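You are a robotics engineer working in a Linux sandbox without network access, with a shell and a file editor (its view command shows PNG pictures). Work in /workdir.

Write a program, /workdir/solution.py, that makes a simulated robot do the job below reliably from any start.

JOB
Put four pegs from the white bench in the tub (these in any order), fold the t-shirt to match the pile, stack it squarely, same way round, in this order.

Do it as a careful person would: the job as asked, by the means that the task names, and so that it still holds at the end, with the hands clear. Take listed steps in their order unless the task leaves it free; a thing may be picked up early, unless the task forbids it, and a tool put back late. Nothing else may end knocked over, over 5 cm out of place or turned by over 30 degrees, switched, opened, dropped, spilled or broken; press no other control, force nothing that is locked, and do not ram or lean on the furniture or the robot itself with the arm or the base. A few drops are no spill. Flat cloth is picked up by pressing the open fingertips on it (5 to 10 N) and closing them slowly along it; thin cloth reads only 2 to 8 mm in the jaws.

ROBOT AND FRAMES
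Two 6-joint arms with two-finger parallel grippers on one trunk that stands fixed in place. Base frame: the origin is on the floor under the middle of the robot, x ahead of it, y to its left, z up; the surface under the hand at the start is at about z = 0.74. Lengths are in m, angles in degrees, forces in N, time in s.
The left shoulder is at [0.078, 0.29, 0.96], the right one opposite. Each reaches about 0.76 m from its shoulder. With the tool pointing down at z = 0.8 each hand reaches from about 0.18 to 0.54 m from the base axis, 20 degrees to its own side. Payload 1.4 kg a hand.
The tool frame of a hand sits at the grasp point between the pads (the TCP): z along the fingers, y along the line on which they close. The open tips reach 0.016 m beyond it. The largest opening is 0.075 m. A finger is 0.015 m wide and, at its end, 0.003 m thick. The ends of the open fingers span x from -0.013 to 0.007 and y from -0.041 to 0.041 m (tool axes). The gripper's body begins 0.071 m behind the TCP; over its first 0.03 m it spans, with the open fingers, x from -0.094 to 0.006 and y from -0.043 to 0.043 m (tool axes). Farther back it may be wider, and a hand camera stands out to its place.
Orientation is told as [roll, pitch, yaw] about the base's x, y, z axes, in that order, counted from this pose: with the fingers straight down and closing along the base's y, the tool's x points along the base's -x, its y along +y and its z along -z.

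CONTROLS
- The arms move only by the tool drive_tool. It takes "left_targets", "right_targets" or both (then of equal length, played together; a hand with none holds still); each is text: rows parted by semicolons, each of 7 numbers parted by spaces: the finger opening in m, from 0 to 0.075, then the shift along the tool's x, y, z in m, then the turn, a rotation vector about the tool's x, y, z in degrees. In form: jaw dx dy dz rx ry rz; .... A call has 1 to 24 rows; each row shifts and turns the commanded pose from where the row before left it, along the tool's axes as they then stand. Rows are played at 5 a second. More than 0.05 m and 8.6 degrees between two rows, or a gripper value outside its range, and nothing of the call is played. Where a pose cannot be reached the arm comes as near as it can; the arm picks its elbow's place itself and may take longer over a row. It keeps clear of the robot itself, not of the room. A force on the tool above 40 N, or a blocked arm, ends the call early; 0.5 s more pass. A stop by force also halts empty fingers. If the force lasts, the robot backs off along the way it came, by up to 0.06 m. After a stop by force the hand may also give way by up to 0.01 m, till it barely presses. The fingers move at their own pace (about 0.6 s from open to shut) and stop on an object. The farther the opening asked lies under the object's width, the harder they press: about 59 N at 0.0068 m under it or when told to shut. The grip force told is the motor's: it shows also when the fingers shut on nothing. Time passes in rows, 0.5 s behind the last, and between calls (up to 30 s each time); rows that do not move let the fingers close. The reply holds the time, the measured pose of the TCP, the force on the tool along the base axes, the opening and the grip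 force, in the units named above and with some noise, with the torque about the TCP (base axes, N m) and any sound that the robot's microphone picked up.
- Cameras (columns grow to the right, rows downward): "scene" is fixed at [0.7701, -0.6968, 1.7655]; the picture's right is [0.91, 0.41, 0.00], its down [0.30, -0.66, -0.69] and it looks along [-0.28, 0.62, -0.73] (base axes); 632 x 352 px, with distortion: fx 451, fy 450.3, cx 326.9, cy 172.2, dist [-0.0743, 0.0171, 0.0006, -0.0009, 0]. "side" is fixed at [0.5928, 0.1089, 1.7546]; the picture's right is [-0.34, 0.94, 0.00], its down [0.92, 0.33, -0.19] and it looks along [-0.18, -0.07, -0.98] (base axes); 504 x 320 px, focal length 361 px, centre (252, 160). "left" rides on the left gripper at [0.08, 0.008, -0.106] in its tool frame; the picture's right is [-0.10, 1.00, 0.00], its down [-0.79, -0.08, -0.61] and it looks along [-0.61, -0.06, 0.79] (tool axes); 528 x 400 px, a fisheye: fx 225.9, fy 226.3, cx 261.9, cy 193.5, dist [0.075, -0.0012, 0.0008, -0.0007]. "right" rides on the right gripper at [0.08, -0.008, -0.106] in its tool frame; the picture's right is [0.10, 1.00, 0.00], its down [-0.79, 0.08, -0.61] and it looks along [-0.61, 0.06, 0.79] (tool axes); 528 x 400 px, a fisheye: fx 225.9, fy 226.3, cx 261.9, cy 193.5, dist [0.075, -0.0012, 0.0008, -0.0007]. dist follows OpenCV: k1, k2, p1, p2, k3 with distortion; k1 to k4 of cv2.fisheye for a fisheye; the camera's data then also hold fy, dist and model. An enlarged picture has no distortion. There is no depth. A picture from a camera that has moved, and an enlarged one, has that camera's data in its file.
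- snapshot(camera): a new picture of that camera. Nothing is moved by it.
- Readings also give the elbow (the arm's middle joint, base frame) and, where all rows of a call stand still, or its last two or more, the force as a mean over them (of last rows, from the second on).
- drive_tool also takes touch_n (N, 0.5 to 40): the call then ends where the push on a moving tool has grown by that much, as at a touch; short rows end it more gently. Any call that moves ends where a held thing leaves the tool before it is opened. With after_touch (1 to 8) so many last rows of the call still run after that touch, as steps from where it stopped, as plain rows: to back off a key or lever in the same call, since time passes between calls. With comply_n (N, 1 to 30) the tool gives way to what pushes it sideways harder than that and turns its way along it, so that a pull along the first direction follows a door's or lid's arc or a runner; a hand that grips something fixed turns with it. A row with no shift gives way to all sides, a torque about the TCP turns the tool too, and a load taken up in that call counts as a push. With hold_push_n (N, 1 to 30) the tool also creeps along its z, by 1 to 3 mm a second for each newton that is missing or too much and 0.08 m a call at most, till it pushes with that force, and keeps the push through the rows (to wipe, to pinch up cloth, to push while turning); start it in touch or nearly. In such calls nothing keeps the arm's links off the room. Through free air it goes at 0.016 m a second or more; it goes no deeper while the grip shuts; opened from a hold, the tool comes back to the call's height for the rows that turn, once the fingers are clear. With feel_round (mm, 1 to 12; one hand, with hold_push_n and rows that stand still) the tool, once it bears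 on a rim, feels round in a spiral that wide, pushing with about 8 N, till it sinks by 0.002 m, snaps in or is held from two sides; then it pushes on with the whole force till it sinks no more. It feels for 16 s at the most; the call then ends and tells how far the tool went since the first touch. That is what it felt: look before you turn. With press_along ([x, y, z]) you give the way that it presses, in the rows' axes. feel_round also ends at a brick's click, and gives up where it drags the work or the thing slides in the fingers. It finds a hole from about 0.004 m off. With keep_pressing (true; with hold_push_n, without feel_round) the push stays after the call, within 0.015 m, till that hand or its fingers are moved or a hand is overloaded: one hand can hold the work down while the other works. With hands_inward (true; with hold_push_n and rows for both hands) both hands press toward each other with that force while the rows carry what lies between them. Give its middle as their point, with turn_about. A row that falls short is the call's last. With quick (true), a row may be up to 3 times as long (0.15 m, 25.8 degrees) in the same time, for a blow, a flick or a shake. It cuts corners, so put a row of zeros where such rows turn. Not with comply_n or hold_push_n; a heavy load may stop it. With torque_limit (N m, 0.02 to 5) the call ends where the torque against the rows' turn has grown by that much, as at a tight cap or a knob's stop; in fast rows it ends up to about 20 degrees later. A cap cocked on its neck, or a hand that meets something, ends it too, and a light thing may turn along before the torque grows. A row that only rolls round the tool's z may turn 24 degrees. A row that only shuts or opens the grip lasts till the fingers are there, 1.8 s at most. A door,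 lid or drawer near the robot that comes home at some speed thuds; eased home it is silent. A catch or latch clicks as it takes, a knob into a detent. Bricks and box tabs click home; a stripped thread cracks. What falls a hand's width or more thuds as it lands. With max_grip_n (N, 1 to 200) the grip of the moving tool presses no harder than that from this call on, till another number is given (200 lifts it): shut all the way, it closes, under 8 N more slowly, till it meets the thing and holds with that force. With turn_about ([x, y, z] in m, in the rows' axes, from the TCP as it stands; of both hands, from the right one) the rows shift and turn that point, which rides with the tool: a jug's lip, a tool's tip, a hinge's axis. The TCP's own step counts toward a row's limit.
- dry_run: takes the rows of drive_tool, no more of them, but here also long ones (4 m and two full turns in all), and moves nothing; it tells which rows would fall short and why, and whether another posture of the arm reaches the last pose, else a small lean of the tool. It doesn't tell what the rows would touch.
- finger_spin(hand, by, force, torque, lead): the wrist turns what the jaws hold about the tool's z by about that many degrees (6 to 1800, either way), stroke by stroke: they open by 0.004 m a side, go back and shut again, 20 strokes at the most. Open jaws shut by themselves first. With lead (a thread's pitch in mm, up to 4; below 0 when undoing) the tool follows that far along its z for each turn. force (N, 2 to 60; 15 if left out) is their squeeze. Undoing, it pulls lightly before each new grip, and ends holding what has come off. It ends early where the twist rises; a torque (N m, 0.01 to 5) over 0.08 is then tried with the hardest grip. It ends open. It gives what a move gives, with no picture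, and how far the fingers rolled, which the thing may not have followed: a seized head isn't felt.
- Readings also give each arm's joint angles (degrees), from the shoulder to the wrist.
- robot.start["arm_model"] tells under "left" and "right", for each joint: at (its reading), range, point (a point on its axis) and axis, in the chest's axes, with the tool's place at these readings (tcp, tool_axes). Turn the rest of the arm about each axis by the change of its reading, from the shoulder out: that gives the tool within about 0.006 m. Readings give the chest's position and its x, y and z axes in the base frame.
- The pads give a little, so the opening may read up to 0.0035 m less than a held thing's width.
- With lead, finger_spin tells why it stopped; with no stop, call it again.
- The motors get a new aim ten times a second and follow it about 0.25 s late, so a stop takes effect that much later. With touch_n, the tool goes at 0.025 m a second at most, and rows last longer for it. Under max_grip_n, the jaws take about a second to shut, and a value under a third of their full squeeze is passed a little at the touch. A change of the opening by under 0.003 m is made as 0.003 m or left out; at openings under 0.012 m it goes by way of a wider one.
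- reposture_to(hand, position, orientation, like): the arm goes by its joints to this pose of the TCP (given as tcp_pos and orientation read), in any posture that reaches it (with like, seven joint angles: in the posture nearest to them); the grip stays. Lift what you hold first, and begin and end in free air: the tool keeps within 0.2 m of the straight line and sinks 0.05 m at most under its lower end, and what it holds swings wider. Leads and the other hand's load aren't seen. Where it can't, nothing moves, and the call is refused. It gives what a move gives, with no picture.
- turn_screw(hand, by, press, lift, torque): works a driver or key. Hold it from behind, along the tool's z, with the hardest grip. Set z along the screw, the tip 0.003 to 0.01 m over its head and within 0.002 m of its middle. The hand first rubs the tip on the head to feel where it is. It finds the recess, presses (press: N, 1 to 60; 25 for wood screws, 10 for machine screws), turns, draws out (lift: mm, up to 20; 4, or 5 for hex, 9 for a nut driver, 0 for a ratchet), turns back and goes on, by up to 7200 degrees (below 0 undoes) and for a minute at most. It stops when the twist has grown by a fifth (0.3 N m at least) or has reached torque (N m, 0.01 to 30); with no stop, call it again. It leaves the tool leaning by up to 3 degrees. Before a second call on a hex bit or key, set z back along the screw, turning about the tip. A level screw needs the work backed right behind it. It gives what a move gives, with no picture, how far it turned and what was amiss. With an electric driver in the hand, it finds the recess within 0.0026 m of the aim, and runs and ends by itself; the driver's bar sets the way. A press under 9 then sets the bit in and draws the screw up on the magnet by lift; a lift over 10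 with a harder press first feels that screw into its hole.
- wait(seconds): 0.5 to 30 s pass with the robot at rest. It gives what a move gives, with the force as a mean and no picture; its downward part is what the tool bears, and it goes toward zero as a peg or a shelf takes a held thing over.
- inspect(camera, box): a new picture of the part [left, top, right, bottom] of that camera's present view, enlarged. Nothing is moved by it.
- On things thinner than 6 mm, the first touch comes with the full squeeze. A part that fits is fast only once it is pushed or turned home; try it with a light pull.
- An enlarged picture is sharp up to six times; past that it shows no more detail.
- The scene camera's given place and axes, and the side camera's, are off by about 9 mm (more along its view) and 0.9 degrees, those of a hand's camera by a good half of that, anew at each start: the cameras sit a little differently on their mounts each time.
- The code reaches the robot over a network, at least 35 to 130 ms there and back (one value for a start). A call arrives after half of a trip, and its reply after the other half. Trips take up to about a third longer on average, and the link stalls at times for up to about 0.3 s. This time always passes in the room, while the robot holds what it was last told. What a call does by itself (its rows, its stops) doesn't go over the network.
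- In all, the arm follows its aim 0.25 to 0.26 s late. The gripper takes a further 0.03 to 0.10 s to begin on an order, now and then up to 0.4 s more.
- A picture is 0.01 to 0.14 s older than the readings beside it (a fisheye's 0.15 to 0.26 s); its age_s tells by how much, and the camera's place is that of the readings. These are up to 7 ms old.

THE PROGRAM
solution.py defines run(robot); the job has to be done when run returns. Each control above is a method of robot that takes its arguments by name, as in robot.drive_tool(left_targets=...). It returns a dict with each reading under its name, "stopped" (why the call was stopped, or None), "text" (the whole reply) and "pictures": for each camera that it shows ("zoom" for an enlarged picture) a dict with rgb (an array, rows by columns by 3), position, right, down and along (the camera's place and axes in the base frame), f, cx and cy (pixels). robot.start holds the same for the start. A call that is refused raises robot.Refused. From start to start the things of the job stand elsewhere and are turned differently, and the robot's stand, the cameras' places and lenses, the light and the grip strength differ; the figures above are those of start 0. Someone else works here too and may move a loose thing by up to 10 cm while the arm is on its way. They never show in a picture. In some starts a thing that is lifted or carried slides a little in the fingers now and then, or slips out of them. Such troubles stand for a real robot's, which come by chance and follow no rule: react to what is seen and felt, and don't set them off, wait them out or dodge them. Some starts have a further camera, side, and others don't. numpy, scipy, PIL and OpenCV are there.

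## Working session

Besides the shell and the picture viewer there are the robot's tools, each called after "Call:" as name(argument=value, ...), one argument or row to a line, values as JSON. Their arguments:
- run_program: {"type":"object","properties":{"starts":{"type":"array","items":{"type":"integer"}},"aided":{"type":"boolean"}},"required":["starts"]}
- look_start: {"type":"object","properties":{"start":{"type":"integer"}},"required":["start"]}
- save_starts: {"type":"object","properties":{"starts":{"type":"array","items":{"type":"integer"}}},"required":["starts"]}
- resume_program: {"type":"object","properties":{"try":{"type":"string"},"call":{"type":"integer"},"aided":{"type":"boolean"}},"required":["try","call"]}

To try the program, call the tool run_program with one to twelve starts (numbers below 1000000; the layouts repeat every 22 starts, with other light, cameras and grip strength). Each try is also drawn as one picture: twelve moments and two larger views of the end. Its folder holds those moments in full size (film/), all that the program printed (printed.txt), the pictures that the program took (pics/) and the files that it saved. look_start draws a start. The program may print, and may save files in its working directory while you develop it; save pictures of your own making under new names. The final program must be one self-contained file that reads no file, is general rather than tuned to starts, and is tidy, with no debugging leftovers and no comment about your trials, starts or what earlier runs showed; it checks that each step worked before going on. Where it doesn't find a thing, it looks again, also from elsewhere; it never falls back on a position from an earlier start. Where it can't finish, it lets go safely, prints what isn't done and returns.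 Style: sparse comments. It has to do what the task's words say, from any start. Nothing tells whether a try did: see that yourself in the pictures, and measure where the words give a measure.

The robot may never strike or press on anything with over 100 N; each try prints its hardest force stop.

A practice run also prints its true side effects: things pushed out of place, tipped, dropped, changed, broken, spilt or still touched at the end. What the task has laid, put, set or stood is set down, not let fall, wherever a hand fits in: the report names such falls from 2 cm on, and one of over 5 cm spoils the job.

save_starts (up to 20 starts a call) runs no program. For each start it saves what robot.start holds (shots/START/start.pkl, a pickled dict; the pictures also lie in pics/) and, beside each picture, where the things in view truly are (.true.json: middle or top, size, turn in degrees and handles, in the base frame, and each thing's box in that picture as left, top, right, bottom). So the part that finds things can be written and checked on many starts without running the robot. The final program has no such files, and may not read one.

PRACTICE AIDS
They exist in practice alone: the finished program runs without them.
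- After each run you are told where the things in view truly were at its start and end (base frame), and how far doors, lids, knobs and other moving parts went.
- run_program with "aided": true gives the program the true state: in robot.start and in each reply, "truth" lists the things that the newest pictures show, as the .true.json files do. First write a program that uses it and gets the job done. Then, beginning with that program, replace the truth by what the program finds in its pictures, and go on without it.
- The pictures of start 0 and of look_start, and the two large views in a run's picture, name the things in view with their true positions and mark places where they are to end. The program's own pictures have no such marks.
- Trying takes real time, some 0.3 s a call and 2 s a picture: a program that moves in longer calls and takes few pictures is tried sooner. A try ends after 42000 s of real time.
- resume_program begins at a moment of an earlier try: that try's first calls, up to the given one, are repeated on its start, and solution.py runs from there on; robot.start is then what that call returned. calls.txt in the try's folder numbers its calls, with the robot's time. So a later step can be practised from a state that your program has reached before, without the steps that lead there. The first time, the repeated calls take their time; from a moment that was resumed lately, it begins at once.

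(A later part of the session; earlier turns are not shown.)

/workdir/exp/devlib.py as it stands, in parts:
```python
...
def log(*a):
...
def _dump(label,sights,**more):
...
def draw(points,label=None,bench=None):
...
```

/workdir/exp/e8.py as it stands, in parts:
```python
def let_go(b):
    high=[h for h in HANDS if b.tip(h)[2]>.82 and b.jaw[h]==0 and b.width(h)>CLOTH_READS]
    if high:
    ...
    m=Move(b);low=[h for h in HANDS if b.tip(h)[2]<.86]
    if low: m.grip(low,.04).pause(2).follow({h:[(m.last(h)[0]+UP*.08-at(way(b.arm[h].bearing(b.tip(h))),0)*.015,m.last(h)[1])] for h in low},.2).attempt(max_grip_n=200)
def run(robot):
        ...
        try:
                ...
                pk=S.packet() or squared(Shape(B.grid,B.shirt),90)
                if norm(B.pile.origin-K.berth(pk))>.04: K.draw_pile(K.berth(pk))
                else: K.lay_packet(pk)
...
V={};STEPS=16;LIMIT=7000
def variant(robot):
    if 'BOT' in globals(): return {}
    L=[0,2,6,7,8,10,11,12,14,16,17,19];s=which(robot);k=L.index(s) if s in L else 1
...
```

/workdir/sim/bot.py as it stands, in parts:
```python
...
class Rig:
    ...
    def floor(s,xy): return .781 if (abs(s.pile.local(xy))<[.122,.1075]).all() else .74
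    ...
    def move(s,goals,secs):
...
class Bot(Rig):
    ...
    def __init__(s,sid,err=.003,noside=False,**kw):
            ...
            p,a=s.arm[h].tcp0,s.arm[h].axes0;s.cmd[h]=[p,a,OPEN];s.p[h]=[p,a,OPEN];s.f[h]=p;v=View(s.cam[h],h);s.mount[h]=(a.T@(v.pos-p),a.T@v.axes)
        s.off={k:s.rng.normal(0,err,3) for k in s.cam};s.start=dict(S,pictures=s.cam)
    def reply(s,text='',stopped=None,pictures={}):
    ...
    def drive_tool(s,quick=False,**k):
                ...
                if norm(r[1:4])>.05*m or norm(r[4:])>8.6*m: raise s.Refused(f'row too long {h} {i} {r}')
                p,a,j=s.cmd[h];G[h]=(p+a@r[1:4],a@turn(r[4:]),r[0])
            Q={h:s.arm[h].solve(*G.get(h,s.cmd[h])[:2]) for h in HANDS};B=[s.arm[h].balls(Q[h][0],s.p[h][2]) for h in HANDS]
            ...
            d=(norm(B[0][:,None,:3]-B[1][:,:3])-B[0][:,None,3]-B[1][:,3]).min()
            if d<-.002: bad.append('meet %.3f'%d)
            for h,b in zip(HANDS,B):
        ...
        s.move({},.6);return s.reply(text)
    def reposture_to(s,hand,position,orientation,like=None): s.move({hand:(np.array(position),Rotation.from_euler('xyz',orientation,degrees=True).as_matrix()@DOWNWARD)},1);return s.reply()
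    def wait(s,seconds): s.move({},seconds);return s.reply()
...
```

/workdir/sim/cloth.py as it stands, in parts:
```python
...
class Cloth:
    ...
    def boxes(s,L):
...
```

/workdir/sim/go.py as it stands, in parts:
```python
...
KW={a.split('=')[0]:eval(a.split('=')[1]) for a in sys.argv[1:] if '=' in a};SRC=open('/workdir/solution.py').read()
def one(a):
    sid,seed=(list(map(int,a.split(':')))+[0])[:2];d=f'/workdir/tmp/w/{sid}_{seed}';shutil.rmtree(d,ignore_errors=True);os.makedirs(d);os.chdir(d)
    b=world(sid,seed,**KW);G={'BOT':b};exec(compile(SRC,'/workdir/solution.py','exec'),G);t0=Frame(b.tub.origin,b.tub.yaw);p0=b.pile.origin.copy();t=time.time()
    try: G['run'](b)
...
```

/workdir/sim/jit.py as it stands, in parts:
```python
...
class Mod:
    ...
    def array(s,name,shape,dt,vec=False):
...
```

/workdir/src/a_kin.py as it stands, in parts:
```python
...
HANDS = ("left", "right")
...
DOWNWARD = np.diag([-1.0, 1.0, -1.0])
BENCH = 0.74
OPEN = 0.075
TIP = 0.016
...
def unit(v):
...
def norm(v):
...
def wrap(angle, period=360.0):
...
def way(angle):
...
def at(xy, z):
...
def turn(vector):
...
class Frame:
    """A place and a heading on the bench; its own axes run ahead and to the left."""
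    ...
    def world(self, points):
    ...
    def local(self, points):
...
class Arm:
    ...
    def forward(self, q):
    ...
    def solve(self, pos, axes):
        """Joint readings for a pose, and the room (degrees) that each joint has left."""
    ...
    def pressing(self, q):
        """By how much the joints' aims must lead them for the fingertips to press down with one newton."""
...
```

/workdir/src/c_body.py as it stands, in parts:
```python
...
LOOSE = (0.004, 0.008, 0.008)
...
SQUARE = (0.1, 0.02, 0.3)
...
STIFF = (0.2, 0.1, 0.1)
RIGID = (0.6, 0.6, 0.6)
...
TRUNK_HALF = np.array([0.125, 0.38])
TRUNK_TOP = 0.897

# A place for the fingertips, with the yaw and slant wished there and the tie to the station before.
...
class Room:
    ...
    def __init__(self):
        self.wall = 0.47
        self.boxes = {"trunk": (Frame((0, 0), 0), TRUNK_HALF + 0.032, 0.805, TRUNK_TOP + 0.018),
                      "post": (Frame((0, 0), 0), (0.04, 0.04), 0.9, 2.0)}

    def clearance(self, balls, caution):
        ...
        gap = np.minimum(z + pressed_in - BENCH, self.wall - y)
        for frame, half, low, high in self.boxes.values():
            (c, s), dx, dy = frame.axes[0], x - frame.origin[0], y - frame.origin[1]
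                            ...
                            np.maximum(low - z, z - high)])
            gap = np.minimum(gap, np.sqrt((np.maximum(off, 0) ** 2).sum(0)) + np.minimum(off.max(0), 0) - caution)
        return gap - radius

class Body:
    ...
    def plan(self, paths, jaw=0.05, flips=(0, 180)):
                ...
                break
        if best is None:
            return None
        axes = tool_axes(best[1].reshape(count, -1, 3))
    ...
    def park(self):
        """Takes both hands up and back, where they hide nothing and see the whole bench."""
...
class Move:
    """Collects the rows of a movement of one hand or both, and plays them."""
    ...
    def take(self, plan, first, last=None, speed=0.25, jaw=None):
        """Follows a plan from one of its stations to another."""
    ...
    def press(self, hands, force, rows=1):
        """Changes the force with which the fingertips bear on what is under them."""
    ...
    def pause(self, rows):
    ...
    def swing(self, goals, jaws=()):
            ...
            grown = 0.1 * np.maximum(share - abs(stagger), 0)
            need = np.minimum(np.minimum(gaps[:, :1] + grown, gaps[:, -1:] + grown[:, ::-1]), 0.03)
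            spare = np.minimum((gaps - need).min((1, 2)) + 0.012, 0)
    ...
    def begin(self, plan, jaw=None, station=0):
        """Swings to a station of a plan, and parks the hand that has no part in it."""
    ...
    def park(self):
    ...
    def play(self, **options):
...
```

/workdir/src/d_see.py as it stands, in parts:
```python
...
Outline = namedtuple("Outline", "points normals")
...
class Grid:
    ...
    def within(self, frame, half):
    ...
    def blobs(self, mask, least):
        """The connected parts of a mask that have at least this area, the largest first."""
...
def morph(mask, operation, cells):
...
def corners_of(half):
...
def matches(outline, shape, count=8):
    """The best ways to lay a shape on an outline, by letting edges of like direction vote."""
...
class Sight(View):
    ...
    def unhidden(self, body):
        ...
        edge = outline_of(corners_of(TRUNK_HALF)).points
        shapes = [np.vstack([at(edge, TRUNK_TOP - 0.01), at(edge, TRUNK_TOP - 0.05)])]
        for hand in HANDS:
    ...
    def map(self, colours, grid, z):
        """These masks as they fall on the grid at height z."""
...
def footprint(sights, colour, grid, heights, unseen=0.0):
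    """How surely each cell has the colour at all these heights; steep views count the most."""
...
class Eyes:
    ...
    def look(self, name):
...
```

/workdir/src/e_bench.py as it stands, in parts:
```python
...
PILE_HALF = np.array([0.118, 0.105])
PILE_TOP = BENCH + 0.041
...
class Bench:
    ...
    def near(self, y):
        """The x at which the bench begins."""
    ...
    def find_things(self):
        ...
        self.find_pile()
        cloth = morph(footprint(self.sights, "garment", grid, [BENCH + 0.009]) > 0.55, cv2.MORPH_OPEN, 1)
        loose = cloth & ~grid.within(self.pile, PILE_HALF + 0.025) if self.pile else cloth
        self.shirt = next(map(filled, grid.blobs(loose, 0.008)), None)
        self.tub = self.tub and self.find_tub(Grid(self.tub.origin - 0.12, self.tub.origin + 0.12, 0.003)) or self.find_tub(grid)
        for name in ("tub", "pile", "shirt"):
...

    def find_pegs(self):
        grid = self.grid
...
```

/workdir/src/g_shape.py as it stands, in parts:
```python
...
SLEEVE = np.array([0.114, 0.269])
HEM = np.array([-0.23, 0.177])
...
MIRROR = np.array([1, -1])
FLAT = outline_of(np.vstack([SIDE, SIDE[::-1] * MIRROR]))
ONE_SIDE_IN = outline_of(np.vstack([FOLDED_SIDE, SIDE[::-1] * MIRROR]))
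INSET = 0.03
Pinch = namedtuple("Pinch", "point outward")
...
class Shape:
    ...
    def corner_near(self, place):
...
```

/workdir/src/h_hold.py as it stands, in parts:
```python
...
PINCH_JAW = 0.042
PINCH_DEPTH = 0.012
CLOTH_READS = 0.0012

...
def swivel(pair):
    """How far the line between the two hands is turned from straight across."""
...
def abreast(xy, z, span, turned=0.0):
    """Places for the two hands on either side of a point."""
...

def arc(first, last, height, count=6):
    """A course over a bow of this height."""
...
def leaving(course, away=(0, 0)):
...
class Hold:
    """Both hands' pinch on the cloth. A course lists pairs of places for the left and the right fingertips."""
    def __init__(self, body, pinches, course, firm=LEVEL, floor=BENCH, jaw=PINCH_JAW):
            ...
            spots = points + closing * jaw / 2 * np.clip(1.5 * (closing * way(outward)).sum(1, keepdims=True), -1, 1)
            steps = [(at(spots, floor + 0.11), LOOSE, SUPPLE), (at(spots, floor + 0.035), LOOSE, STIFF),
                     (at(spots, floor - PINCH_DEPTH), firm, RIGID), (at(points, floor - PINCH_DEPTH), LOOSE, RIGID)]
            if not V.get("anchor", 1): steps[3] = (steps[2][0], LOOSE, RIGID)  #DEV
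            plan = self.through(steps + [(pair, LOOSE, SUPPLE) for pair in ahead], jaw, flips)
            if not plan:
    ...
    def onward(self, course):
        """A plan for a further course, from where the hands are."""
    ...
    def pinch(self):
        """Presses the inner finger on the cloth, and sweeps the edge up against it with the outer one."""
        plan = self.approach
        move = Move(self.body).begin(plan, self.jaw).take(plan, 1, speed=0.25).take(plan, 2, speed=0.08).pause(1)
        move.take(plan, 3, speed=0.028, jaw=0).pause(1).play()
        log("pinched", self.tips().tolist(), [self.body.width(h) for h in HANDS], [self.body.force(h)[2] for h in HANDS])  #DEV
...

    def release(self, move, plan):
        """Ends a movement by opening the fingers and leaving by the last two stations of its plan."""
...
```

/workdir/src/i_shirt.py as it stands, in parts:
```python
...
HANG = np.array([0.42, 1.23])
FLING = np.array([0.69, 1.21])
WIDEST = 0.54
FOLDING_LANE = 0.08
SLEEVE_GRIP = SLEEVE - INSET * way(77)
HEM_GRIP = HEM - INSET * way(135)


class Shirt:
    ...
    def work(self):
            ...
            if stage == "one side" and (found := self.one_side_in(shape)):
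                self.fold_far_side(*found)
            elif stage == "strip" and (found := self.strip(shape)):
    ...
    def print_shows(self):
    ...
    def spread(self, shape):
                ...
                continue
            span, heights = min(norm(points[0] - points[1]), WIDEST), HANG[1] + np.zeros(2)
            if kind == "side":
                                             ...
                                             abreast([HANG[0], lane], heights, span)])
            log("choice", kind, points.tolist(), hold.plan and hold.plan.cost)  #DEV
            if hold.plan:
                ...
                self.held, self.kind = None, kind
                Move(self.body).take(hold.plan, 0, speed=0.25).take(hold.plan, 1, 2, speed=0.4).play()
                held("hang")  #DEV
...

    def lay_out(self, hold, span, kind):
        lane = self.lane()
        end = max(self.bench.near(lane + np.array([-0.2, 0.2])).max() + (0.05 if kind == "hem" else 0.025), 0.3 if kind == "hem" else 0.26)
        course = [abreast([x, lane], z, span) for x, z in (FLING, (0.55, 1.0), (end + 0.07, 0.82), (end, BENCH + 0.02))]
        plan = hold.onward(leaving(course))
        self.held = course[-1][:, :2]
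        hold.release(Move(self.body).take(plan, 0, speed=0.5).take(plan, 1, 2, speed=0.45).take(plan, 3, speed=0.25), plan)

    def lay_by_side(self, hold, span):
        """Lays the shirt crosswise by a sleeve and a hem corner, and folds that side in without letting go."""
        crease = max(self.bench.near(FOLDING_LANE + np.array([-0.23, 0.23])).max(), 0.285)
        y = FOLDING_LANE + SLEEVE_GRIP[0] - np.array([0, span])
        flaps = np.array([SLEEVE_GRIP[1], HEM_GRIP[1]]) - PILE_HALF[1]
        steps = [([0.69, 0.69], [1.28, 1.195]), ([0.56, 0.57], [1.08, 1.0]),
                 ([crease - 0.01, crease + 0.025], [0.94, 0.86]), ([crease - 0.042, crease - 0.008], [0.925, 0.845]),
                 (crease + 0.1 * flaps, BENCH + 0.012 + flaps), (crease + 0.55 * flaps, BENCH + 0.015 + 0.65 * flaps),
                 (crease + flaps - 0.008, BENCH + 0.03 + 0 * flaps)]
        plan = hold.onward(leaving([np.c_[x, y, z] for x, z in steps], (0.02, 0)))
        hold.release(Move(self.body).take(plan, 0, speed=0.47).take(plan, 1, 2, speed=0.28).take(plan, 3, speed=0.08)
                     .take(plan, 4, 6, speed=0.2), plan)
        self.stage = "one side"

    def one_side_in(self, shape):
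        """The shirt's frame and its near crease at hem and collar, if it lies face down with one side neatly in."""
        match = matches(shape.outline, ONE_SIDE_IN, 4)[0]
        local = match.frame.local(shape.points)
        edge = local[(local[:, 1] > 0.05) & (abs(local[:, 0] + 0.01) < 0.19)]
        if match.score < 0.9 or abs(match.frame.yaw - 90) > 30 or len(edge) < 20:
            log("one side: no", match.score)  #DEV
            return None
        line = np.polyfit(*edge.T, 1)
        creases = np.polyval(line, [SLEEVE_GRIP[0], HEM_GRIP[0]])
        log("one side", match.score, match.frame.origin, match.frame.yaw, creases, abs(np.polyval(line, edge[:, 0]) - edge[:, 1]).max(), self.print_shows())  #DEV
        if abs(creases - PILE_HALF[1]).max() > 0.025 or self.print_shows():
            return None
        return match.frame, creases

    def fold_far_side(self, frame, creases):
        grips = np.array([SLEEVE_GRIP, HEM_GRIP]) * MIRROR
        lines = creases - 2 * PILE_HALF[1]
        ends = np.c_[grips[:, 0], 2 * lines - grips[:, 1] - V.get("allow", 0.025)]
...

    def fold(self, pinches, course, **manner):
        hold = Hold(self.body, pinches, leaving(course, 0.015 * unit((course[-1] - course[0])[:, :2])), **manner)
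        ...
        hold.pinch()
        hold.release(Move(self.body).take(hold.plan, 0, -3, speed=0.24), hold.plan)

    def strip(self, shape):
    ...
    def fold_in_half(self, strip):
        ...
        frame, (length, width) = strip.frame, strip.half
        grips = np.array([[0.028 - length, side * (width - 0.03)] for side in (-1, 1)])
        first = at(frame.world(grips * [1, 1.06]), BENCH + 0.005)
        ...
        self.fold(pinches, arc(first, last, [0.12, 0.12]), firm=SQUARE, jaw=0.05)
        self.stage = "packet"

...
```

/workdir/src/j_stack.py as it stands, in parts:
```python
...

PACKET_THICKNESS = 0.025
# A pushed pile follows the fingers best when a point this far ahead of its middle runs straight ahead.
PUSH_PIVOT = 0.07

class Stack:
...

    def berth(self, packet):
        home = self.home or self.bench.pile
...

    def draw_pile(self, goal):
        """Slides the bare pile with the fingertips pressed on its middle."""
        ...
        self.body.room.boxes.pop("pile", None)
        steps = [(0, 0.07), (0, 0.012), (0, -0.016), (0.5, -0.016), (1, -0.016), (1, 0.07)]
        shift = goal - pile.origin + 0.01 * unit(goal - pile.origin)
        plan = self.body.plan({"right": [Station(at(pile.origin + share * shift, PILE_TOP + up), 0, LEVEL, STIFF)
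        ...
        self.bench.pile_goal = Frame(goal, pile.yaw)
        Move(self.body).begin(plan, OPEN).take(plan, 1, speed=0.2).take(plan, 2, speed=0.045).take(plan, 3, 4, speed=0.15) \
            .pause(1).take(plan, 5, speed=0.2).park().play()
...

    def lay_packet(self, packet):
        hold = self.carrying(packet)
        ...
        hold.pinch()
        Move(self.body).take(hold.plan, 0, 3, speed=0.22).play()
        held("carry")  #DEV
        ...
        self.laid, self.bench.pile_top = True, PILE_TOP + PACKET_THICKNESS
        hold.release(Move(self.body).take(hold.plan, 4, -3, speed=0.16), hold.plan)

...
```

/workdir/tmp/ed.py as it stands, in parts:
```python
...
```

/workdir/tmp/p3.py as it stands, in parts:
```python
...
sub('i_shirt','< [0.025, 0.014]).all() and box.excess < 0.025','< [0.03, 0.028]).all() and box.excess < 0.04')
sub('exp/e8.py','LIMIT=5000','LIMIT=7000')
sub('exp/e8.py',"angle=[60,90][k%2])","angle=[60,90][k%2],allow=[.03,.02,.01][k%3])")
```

```bash
cd /workdir/tmp && cat > p2.py <<'EOF'
from ed import *
f='c_body'
sub(f,"TRUNK_HALF + 0.032, 0.805, TRUNK_TOP + 0.018)","TRUNK_HALF, TRUNK_TOP - 0.046, TRUNK_TOP)")
sub(f,"TRUNK_TOP = 0.897\n","TRUNK_TOP = 0.884\nTRUNK_MARGIN = np.repeat([0.016, 0.032], [11, 12])\n")
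sub('d_see',"at(edge, TRUNK_TOP - 0.01), at(edge, TRUNK_TOP - 0.05)","at(edge, TRUNK_TOP), at(edge, TRUNK_TOP - 0.04)")
sub(f,"for frame, half, low, high in self.boxes.values():","for name, (frame, half, low, high) in self.boxes.items():")
sub(f,"            gap = np.minimum(gap, np.sqrt((np.maximum(off, 0) ** 2).sum(0)) + np.minimum(off.max(0), 0) - caution)",
'''            margin = TRUNK_MARGIN + caution if name == "trunk" else 0
            gap = np.minimum(gap, np.sqrt((np.maximum(off, 0) ** 2).sum(0)) + np.minimum(off.max(0), 0) - margin)''')
sub(f,"        if best is None:\n            return None","        if best is None or best[0] > 150:\n            return None")
sub(f,"gaps[:, -1:] + grown[:, ::-1]), 0.03)","gaps[:, -1:] + grown[:, ::-1]), 0.035)")
f='h_hold'
sub(f,"PINCH_DEPTH = 0.012\n","PINCH_DEPTH = 0.002\nPINCH_PRESS = 5.0\n")
sub(f,'''            if not V.get("anchor", 1): steps[3] = (steps[2][0], LOOSE, RIGID)  #DEV
''','')
sub(f,"floor + 0.035), LOOSE, STIFF)","floor + 0.026), LOOSE, STIFF)")
sub(f,'''.take(plan, 2, speed=0.08).pause(1)
        move.take(plan, 3, speed=0.028, jaw=0).pause(1).play()''','''.take(plan, 2, speed=0.07)
        move.pause(1).press(HANDS, V.get("press", PINCH_PRESS), 2).take(plan, 3, speed=0.028, jaw=0).play()''')
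sub(f,'''    def release(self''','''    def lift(self):
        return Move(self.body).press(HANDS, 0)

    def release(self''')
sub(f,'''def arc(first''','''def outstretched(body, y, z):
    """The farthest places ahead that the two hands can hold cloth at."""
    return np.array([[arm.base[0] + np.sqrt((arm.shoulder[0] + np.sqrt(0.732 ** 2 - (z - arm.shoulder[1]) ** 2)) ** 2
                                            - (side - arm.base[1]) ** 2), side, z] for arm, side in zip(body.arm.values(), y)])


def arc(first''')
f='e_bench'
sub(f,'''        cloth = morph(footprint(self.sights, "garment", grid, [BENCH + 0.009]) > 0.55, cv2.MORPH_OPEN, 1)
        loose = cloth & ~grid.within(self.pile, PILE_HALF + 0.025) if self.pile else cloth
        self.shirt = next(map(filled, grid.blobs(loose, 0.008)), None)
''','''        self.shirt = self.find_shirt(self.sights)
''')
sub(f,'''    def find_pegs(self''','''    def find_shirt(self, sights):
        cloth = morph(footprint(sights, "garment", self.grid, [BENCH + 0.009]) > 0.55, cv2.MORPH_OPEN, 1)
        loose = cloth & ~self.grid.within(self.pile, PILE_HALF + 0.025) if self.pile else cloth
        return next(map(filled, self.grid.blobs(loose, 0.008)), None)

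    def find_pegs(self''')
f='i_shirt'
sub(f,"FLING = np.array([0.69, 1.21])\n","")
sub(f,"HEM_GRIP = HEM - INSET * way(135)\n","HEM_GRIP = HEM - INSET * way(135)\nSIDE_GRIPS = np.array([SLEEVE_GRIP, HEM_GRIP])\n")
cut(f,'            span, heights = min(norm','            log("choice"','''            span = norm(SLEEVE_GRIP - HEM_GRIP) + V.get("taut", 0) if kind == "side" else min(norm(points[0] - points[1]), WIDEST)
            hold = Hold(self.body, pinches, [at(points, BENCH + 0.1),
                                             abreast((points.mean(0) + [HANG[0], lane]) / 2, 1.04, span, swivel(points) / 2),
                                             abreast([HANG[0], lane], HANG[1], span)])
''')
sub(f,"Move(self.body).take(hold.plan, 0, speed=0.25)","hold.lift().take(hold.plan, 0, speed=0.25)")
cut(f,'    def lay_out(','    def fold(self','''    def lay_out(self, hold, span, kind):
        """Lets the shirt hang still at arm's length, and lays it down while drawing back."""
        lane, height = self.lane(), V.get("hem_z", 1.22) if kind == "hem" else 1.28
        end = max(self.bench.near(lane + np.array([-0.2, 0.2])).max() + 0.04, 0.285)
        far = outstretched(self.body, lane + np.array([0.5, -0.5]) * span, height)[:, 0].min()
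        course = [abreast([x, lane], z, span) for x, z in ((far, height), (far - 0.11, height - 0.035),
                                                           (end + 0.045, BENCH + 0.09), (end, BENCH + 0.02))]
        plan = hold.onward(leaving(course))
        self.held = course[-1][:, :2]
        hold.release(Move(self.body).take(plan, 0, speed=0.5).pause(V.get("pause", 3)).take(plan, 1, 2, speed=V.get("speed", 0.5)).take(plan, 3, speed=0.25), plan)

    def lay_by_side(self, hold, span):
        """Lays the shirt crosswise by a sleeve and a hem corner, and folds that side in without letting go."""
        crease = max(self.bench.near(FOLDING_LANE + np.array([-0.23, 0.23])).max(), 0.285)
        frame, flaps = Frame((crease + PILE_HALF[1], FOLDING_LANE), 90), SIDE_GRIPS[:, 1] - PILE_HALF[1]
        flat = frame.world(SLEEVE_GRIP + np.outer([0, span], unit(HEM_GRIP - SLEEVE_GRIP)))
        ahead = way(swivel(flat))
        far = outstretched(self.body, (flat + 0.46 * ahead)[:, 1], 1.265)
        course = [far, far - at(0.1 * ahead, 0.04), at(flat + 0.15 * ahead, BENCH + 0.24),
                  at(frame.world(np.c_[SIDE_GRIPS[:, 0] + 0.008, PILE_HALF[1] + [0.035, 0.01]]), BENCH + 0.035 + flaps)]
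        plan = hold.onward(course)
        Move(self.body).take(plan, 0, speed=0.5).pause(V.get("pause", 3)).take(plan, 1, 2, speed=V.get("speed", 0.5) - 0.05).take(plan, 3, speed=0.25).play()
        frame = self.landed(frame)
        ends = np.c_[SIDE_GRIPS[:, 0], PILE_HALF[1] - flaps + V.get("near", 0.012)]
        steps = [at(frame.world(ends + np.c_[0 * flaps, back * flaps]), BENCH + low + up * flaps)
                 for back, low, up in ((0.85, 0.015, 0.95), (0.42, 0.018, 0.62), (0, 0.028, 0))]
        plan = hold.onward(leaving(steps, -0.02 * frame.axes[1]))
        hold.release(Move(self.body).take(plan, 0, 2, speed=0.2), plan)
        self.stage = "one side"

    def landed(self, frame):
        """Where the shirt has come to lie while its near side is still held up."""
        eyes, grid = self.bench.eyes, self.bench.grid
        sights = [eyes.look(name) for name in eyes.cameras if name not in HANDS]
        mask = self.bench.find_shirt(sights)
        if mask is None:
            return frame
        outline = grid.outline(mask)
        far = Outline(*(part[frame.local(outline.points)[:, 1] < 0.04] for part in outline))
        fits = [fit for fit in matches(far, FLAT, 6) if abs(fit.frame.yaw - frame.yaw) < 25 and fit.score > 0.4
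                and norm(fit.frame.origin - frame.origin) < 0.1] if len(far.points) > 40 else []
        log("landed", [(fit.score, frame.local(fit.frame.origin), fit.frame.yaw) for fit in fits[:1]])  #DEV
        draw((fits[0].frame if fits else frame).world(FLAT.points)); _dump("landed", sights, pile=None)  #DEV
        return fits[0].frame if fits else frame

    def one_side_in(self, shape):
        """The shirt's frame and the line of its near crease, if it lies face down with one side neatly in."""
        match = matches(shape.outline, ONE_SIDE_IN, 4)[0]
        local, (along, across) = match.frame.local(shape.points), ONE_SIDE_IN.points.T
        edge = local[(local[:, 1] > 0.05) & (abs(local[:, 0] + 0.01) < 0.19)]
        parts = (along > 0.18) & (abs(across) < 0.11), along < -0.22, (along < 0) & (across < -0.16)
        log("one side", match.score, match.frame.origin, match.frame.yaw, [match.found[part].mean() for part in parts], self.print_shows())  #DEV
        if abs(match.frame.yaw - 90) > 30 or len(edge) < 20 or min(match.found[part].mean() for part in parts) < 0.6:
            return None
        line = np.polyfit(*edge.T, 1)
        log("crease", np.polyval(line, [-0.23, 0.2]), abs(np.polyval(line, edge[:, 0]) - edge[:, 1]).max())  #DEV
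        if abs(np.polyval(line, [-0.23, 0.2]) - PILE_HALF[1]).max() > 0.025 or self.print_shows():
            return None
        return match.frame, line

    def fold_far_side(self, shape, frame, line):
        pinches = []
        for place, angle in ((SLEEVE, 77), (HEM, 135)):
            corner = shape.corner_near(frame.world(place * MIRROR))
            pinches.append(shape.pinch(corner))
        grips = frame.local([pinch.point for pinch in pinches])
        ends = np.c_[grips[:, 0], 2 * (np.polyval(line, grips[:, 0]) - 2 * PILE_HALF[1]) - grips[:, 1] - V.get("allow", 0.025)]
        first, last = at(frame.world(grips), BENCH + 0.005), at(frame.world(ends), BENCH + 0.035)
        draw(frame.world(ONE_SIDE_IN.points))  #DEV
        self.fold(pinches, arc(first, last, 0.35 * norm(last - first)))
        self.stage = "strip"

''')
sub(f,'''        pinches = []
        for place, angle in ((SLEEVE, 77), (HEM, 135)):
            corner = shape.corner_near(frame.world(place * MIRROR))
            pinches.append(shape.pinch(corner))
''','''        pinches = [shape.pinch(shape.corner_near(frame.world(place * MIRROR))) for place in (SLEEVE, HEM)]
''')
sub(f,"self.fold_far_side(*found)","self.fold_far_side(shape, *found)")
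sub(f,"hold.release(Move(self.body).take(hold.plan, 0, -3, speed=0.24), hold.plan)","hold.release(hold.lift().take(hold.plan, 0, -3, speed=0.24), hold.plan)")
cut(f,'        grips = np.array([[0.028 - length','        self.stage = "packet"','''        grips = np.array([[0.025 - length, side * (width - 0.025)] for side in (-1, 1)])
        first = at(frame.world(grips * [1, 1.04]), BENCH + 0.005)
        last = first + at(frame.axes[0] * (4 * (length - PILE_HALF[0]) - V.get("half", 0.07)), 0.035)
        pinches = [Pinch(frame.world(grip), frame.yaw + V.get("hangle", 150) * np.sign(grip[1])) for grip in grips]
        draw(frame.world(corners_of(strip.half)))  #DEV
        self.fold(pinches, arc(first, last, [0.12, 0.12]), firm=SQUARE, jaw=0.048)
''')
f='j_stack'
cut(f,'    def berth(','    def draw_pile','''    def berth(self):
        extent = abs(corners_of(PILE_HALF) @ self.bench.pile.axes).max(0)
        return np.array([max(BERTH[0], self.bench.near(BERTH[1]) + extent[0]), BERTH[1]])

''')
sub(f,"PACKET_THICKNESS = 0.025\n","PACKET_THICKNESS = 0.025\nBERTH = np.array([0.44, -0.13])\n")
cut(f,'        steps = [(0, 0.07), (0, 0.012), (0, -0.016)','        shift = goal','''        steps = [(0, 0.07), (0, 0.014), (0, -0.002), (0.5, -0.002), (1, -0.002), (1, 0.07)]
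''')
cut(f,'        Move(self.body).begin(plan, OPEN).take(plan, 1, speed=0.2)','    def lay_packet','''        move = Move(self.body).begin(plan, OPEN).take(plan, 1, speed=0.2).take(plan, 2, speed=0.045).press(["right"], V.get("drag", 7), 2)
        move.take(plan, 3, 4, speed=0.15).pause(1).press(["right"], 0).take(plan, 5, speed=0.2).park().play()

    def carrying(self, packet):
        """The hold on the packet's fold that turns it face up and trails it onto the pile from the collar end."""
        frame, pile = packet.frame, self.bench.pile
        grip = packet.half - V.get("inset", [0.025, 0.028])
        pinches = [Pinch(frame.world(grip * [-1, side]), frame.yaw + V.get("angle", 160) * side) for side in (-1, 1)]
        span, turned, start = 2 * grip[1] + 0.006, wrap(frame.yaw - 180), frame.world([-grip[0], 0])
        course = [abreast(start + ahead * frame.axes[0], BENCH + up, span, turned) for ahead, up in ((0, 0.08), (0.02, 0.2))]
        course.append(abreast((start + pile.world([0.17, 0])) / 2, PILE_TOP + 0.27, span, (turned + pile.yaw) / 2))
        course += [abreast(pile.world([along, 0]), PILE_TOP + up, span, pile.yaw)
                   for along, up in V.get("trail", ((0.2, 0.24), (0.135, 0.195), (0.075, 0.13), (-0.02, 0.065))) + ((V.get("end", 0.018) - PILE_HALF[0], 0.025),)]
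        return Hold(self.body, pinches, leaving(course, -0.012 * pile.axes[0]), firm=SQUARE, jaw=V.get("jaw", 0.05))

''')
sub(f,"Move(self.body).take(hold.plan, 0, 3, speed=0.22).play()","hold.lift().take(hold.plan, 0, 3, speed=0.25).play()")
sub(f,"take(hold.plan, 4, -3, speed=0.16)","take(hold.plan, 4, -3, speed=0.2)")
f='exp/e8.py'
sub(f,"b.jaw[h]==0","b.row[h].jaw==0");sub(f,"K.berth(pk)","K.berth()",2);sub(f,"if low: m.grip(","if low: m.press(low,0).grip(")
sub(f,"if 'BOT' in globals(): return {}","if 'BOT' in globals(): return getattr(BOT,'V',{})")
f='sim/go.py'
sub(f,"b=world(sid,seed,**KW);","kw=dict(KW);VV=kw.pop('V',[{}]);VV=dict(VV[seed%len(VV)]);kw.update(VV.pop('kw',{}));b=world(sid,seed,**kw);b.V=VV;b.depth=VV.get('depth');")
# stand-in: undo the press lead by relaxing along the same joint direction
f='sim/bot.py'
sub(f,"p,a,j=s.cmd[h];G[h]=(p+a@r[1:4],a@turn(r[4:]),r[0])","p,a=s.raw[h];p,a=s.raw[h]=p+a@r[1:4],a@turn(r[4:]);G[h]=(*s.relax(h,p,a),r[0])")
sub(f,"    def reposture_to(s,hand,position,orientation,like=None): s.move({hand:(np.array(position),Rotation.from_euler('xyz',orientation,degrees=True).as_matrix()@DOWNWARD)},1);return s.reply()",
'''    def relax(s,h,p,a):
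        t=p+a[:,2]*TIP;z=s.floor(s.cmd[h][0]+s.cmd[h][1][:,2]*TIP)-.0035
        if t[2]>=z: return p,a
        q=s.arm[h].solve(p,a)[0];m=q;F=0
        for k in range(4):
            d=s.arm[h].pressing(m);Z=lambda F:(lambda p,a:p[2]+a[2,2]*TIP)(*s.arm[h].forward(q-F*d));F+=(z-Z(F))/(Z(F+1)-Z(F));m=q-F*d
        return s.arm[h].forward(m)
    def reposture_to(s,hand,position,orientation,like=None): s.raw[hand]=(np.array(position),Rotation.from_euler('xyz',orientation,degrees=True).as_matrix()@DOWNWARD);s.move({hand:s.raw[hand]},1);return s.reply()''')
sub(f,"        s.off={k:","        s.raw={h:s.cmd[h][:2] for h in HANDS};s.off={k:")
sub(f,"if d<-.002: bad","if d<-.008: bad")
EOF
python3 p2.py && cd .. && ./build.sh exp/devlib.py exp/which.py exp/e8.py && cd sim && time python3 go.py 11 0 14 17 pegs=False "flat=(.51,.03,0,-1)" && cd .. && python3 show.py tmp/w/11_0 tmp/w/0_0 tmp/w/14_0 tmp/w/17_0 && grep -v -E "seen|stretch" tmp/w/11_0/log.txt | cut -c1-200 | head -40
```

```text
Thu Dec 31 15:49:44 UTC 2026
11 t=276/103 pegs 0 tub 0.000 0 pile 0.000 [] 0 []
0 t=187/28 pegs 0 tub 0.000 0 pile 0.000 [] 0 []
14 t=186/27 pegs 0 tub 0.000 0 pile 0.000 [] 0 []
17 t=273/101 pegs 0 tub 0.000 0 pile 0.000 [] 0 []
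[0 0s 0] variant {}
[5 2s 1] edge [0.15 0.  ] 0.0 350
[5 2s 1] pegs []
[5 2s 1] match 1.6334 False [0.513 0.031] 0.066 0.1684
[5 2s 1] choice side [[0.6208, 0.271], [0.3048, 0.1837]] None
[5 2s 1] choice side [[0.6193, -0.2068], [0.3042, -0.1241]] None
[5 2s 1] choice hem [[0.3048, 0.1837], [0.3042, -0.1241]] 2.4781
[6 7s 2] pinched [[0.3032, 0.1815, 0.742], [0.3031, -0.1219, 0.7428]] [0.0042, 0.0042] [3.3409, 3.2006]
[6 7s 2] pinch [array([0.155, 0.437]), array([-0.153,  0.442])]
[7 10s 3] hang [array([0.155, 0.437]), array([-0.153,  0.442])]
[15 19s 7] match 1.3222 True [0.496 0.021] 0.8728 0.1597
[15 19s 7] choice side [[0.6243, 0.2195], [0.2859, 0.1664]] 3.1285
[16 24s 8] pinched [[0.6219, 0.22, 0.7465], [0.2866, 0.1656, 0.7454]] [0.0084, 0.0042] [4.0687, 4.4695]
[16 24s 8] pinch [array([0.206, 0.097]), array([0.15 , 0.437])]
[17 27s 10] hang [array([0.206, 0.097]), array([0.15 , 0.437])]
[21 32s 12] landed [[0.7772, array([0.005, 0.031]), 88.737]]
[27 39s 15] one side 1.0686 [0.358 0.087] 87.8805 [0.6923, 1.0, 1.0] False
[27 39s 15] crease [0.118 0.069] 0.0055
[27 39s 15] match 1.0686 False [0.358 0.087] 87.8805 0.1239
[27 39s 15] choice side [[0.6029, 0.1901], [0.5015, -0.1228]] 1.698
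[28 43s 16] pinched [[0.6006, 0.1858, 0.7448], [0.5022, -0.1178, 0.7434]] [0.0042, 0.0042] [4.5861, 2.8865]
[28 43s 16] pinch [array([-0.246,  0.122]), array([-0.156,  0.435])]
[29 46s 17] hang [array([-0.246,  0.122]), array([-0.156,  0.435])]
[33 50s 20] landed [[0.5417, array([-0.009, -0.001]), 84.623]]
[38 56s 22] one side 1.0406 [0.392 0.07 ] 84.6412 [1.0, 0.3667, 0.125] True
[38 56s 22] match 1.0406 False [0.392 0.07 ] 84.6412 0.1144
[38 56s 23] choice any [[0.6379, 0.1534], [0.4644, -0.103]] 8.8959
[39 60s 23] pinched [[0.6375, 0.1543, 0.7461], [0.4635, -0.1032, 0.7429]] [0.0042, 0.0042] [6.833, 2.017]
[39 60s 23] pinch [array([0.243, 0.123]), array([0.142, 0.439])]
[40 63s 25] hang [array([0.243, 0.123]), array([0.142, 0.439])]
[48 72s 29] match 0.8439 False [0.47  0.017] 73.1477 0.1457
[48 72s 29] choice side [[0.2709, 0.1834], [0.2538, -0.1352]] 1.244
[49 76s 29] pinched [[0.2694, 0.1847, 0.7424], [0.2526, -0.1365, 0.7422]] [0.0042, 0.0042] [2.9186, 2.5589]
[49 76s 29] pinch [array([0.239, 0.123]), array([0.154, 0.442])]
[50 79s 31] hang [array([0.239, 0.123]), array([0.154, 0.442])]
[54 83s 33] landed [[0.7185, array([0.007, 0.011]), 83.6497]]
[59 88s 36] one side 1.0824 [0.387 0.081] 85.8193 [1.0, 0.6667, 0.4583] False
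[59 88s 36] match 1.0824 False [0.387 0.081] 85.8193 0.1206
[59 88s 36] choice side [[0.6308, 0.1706], [0.4905, -0.1266]] 3.7489
[60 93s 37] pinched [[0.6277, 0.166, 0.746], [0.4919, -0.1212, 0.7435]] [0.0042, 0.0042] [3.8623, 3.7991]
real	2m37.364s
user	4m17.465s
sys	0m1.046s
```

View /workdir/v/a.png

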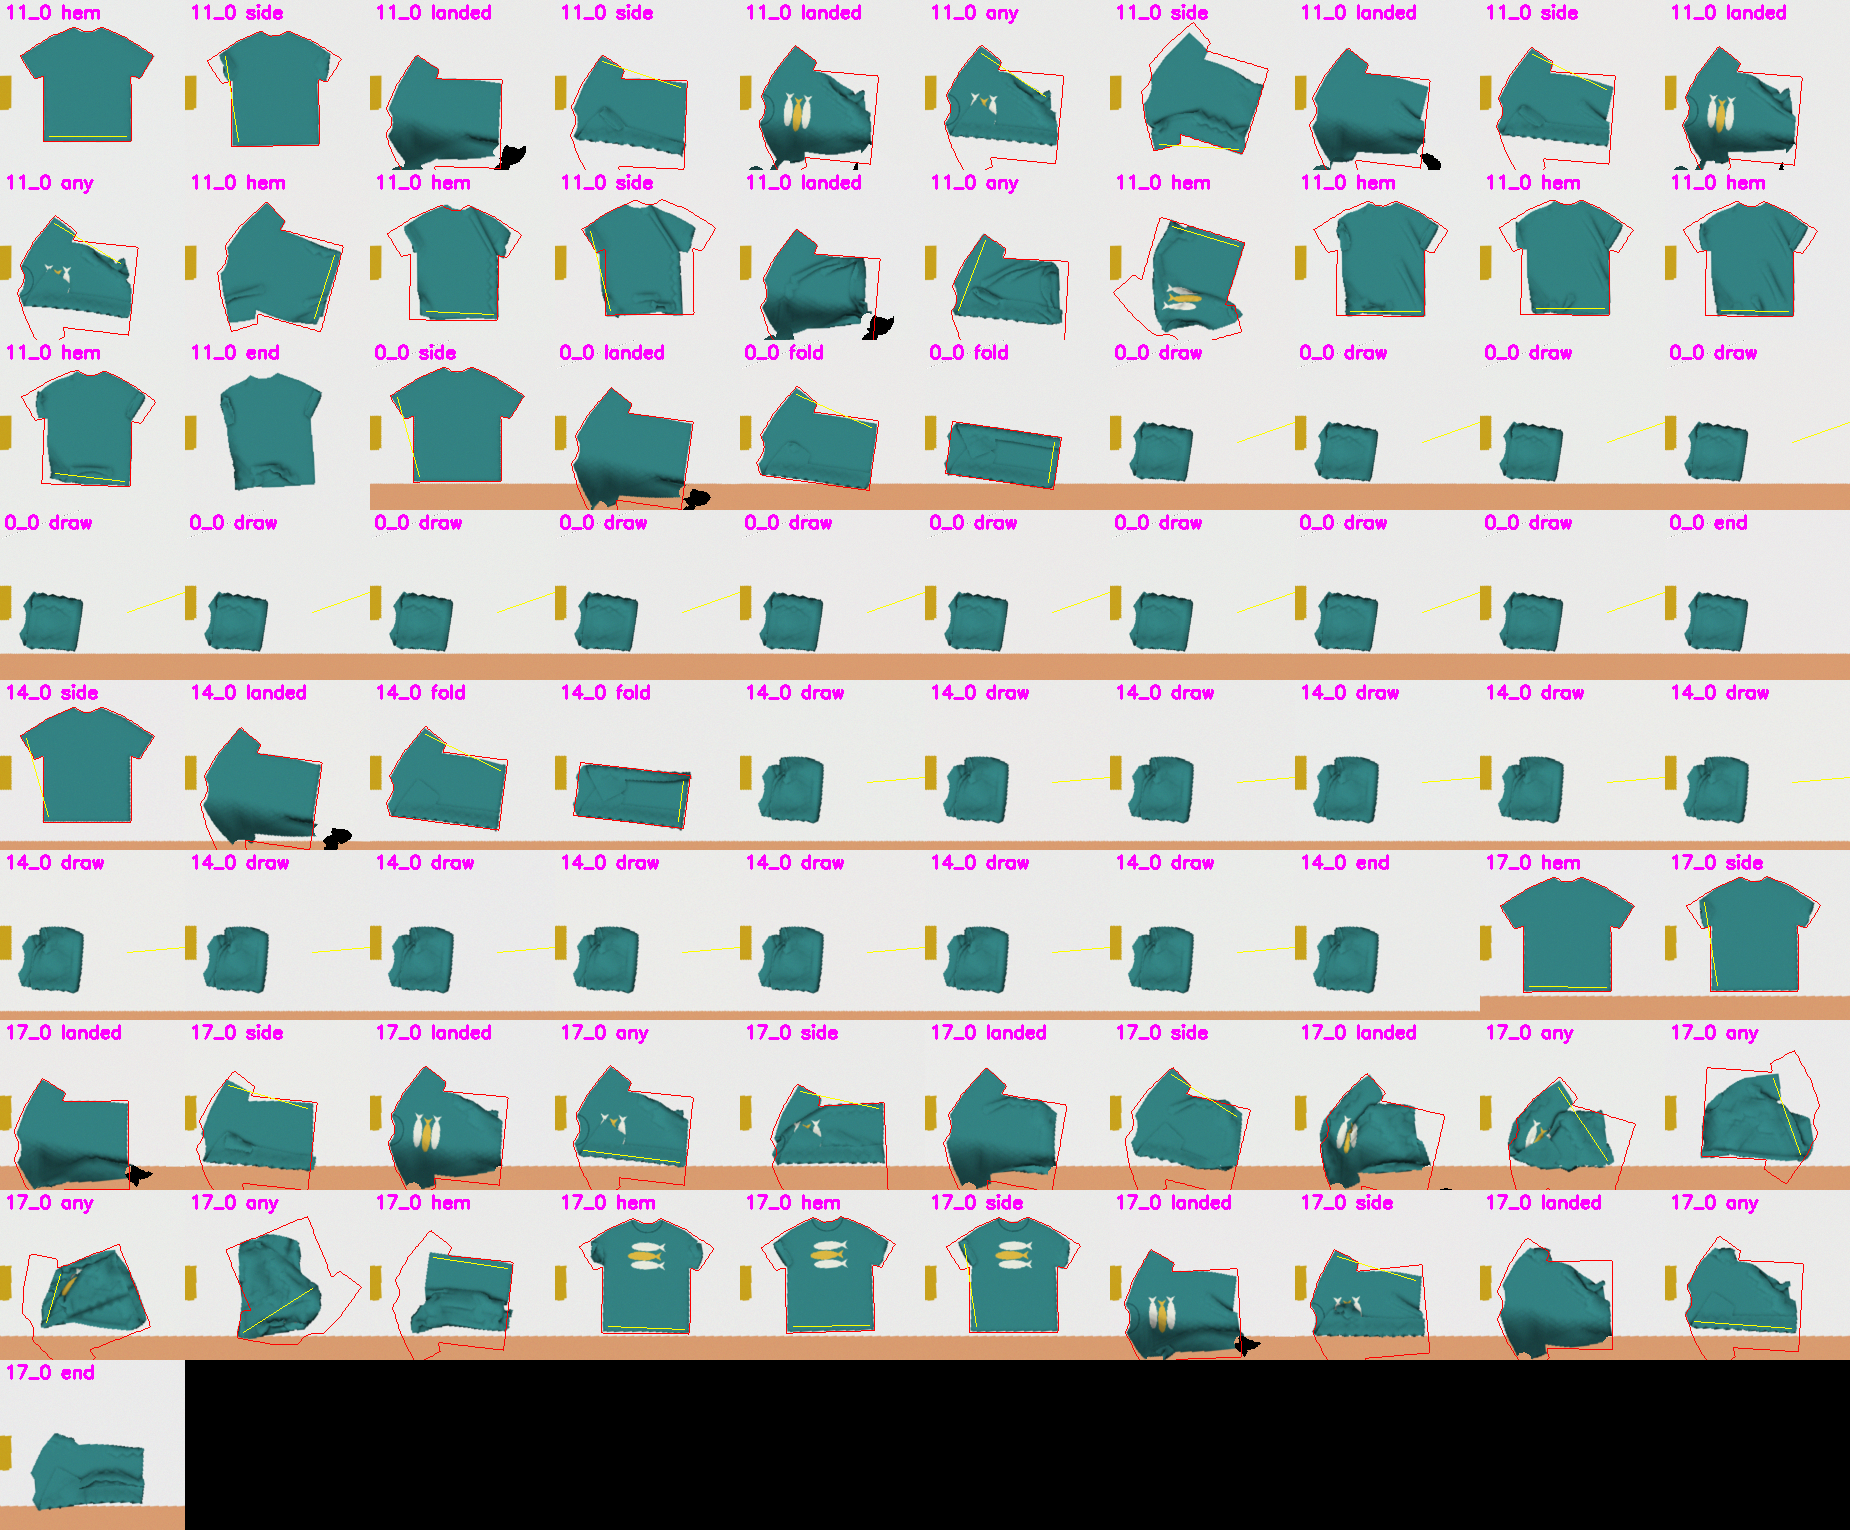

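```bash
cd /workdir && python3 show.py runs/014_start7 runs/014_start16 runs/014_start17 runs/014_start0 res=.006 cols=14 lines=True
```

```text
(no output)
```

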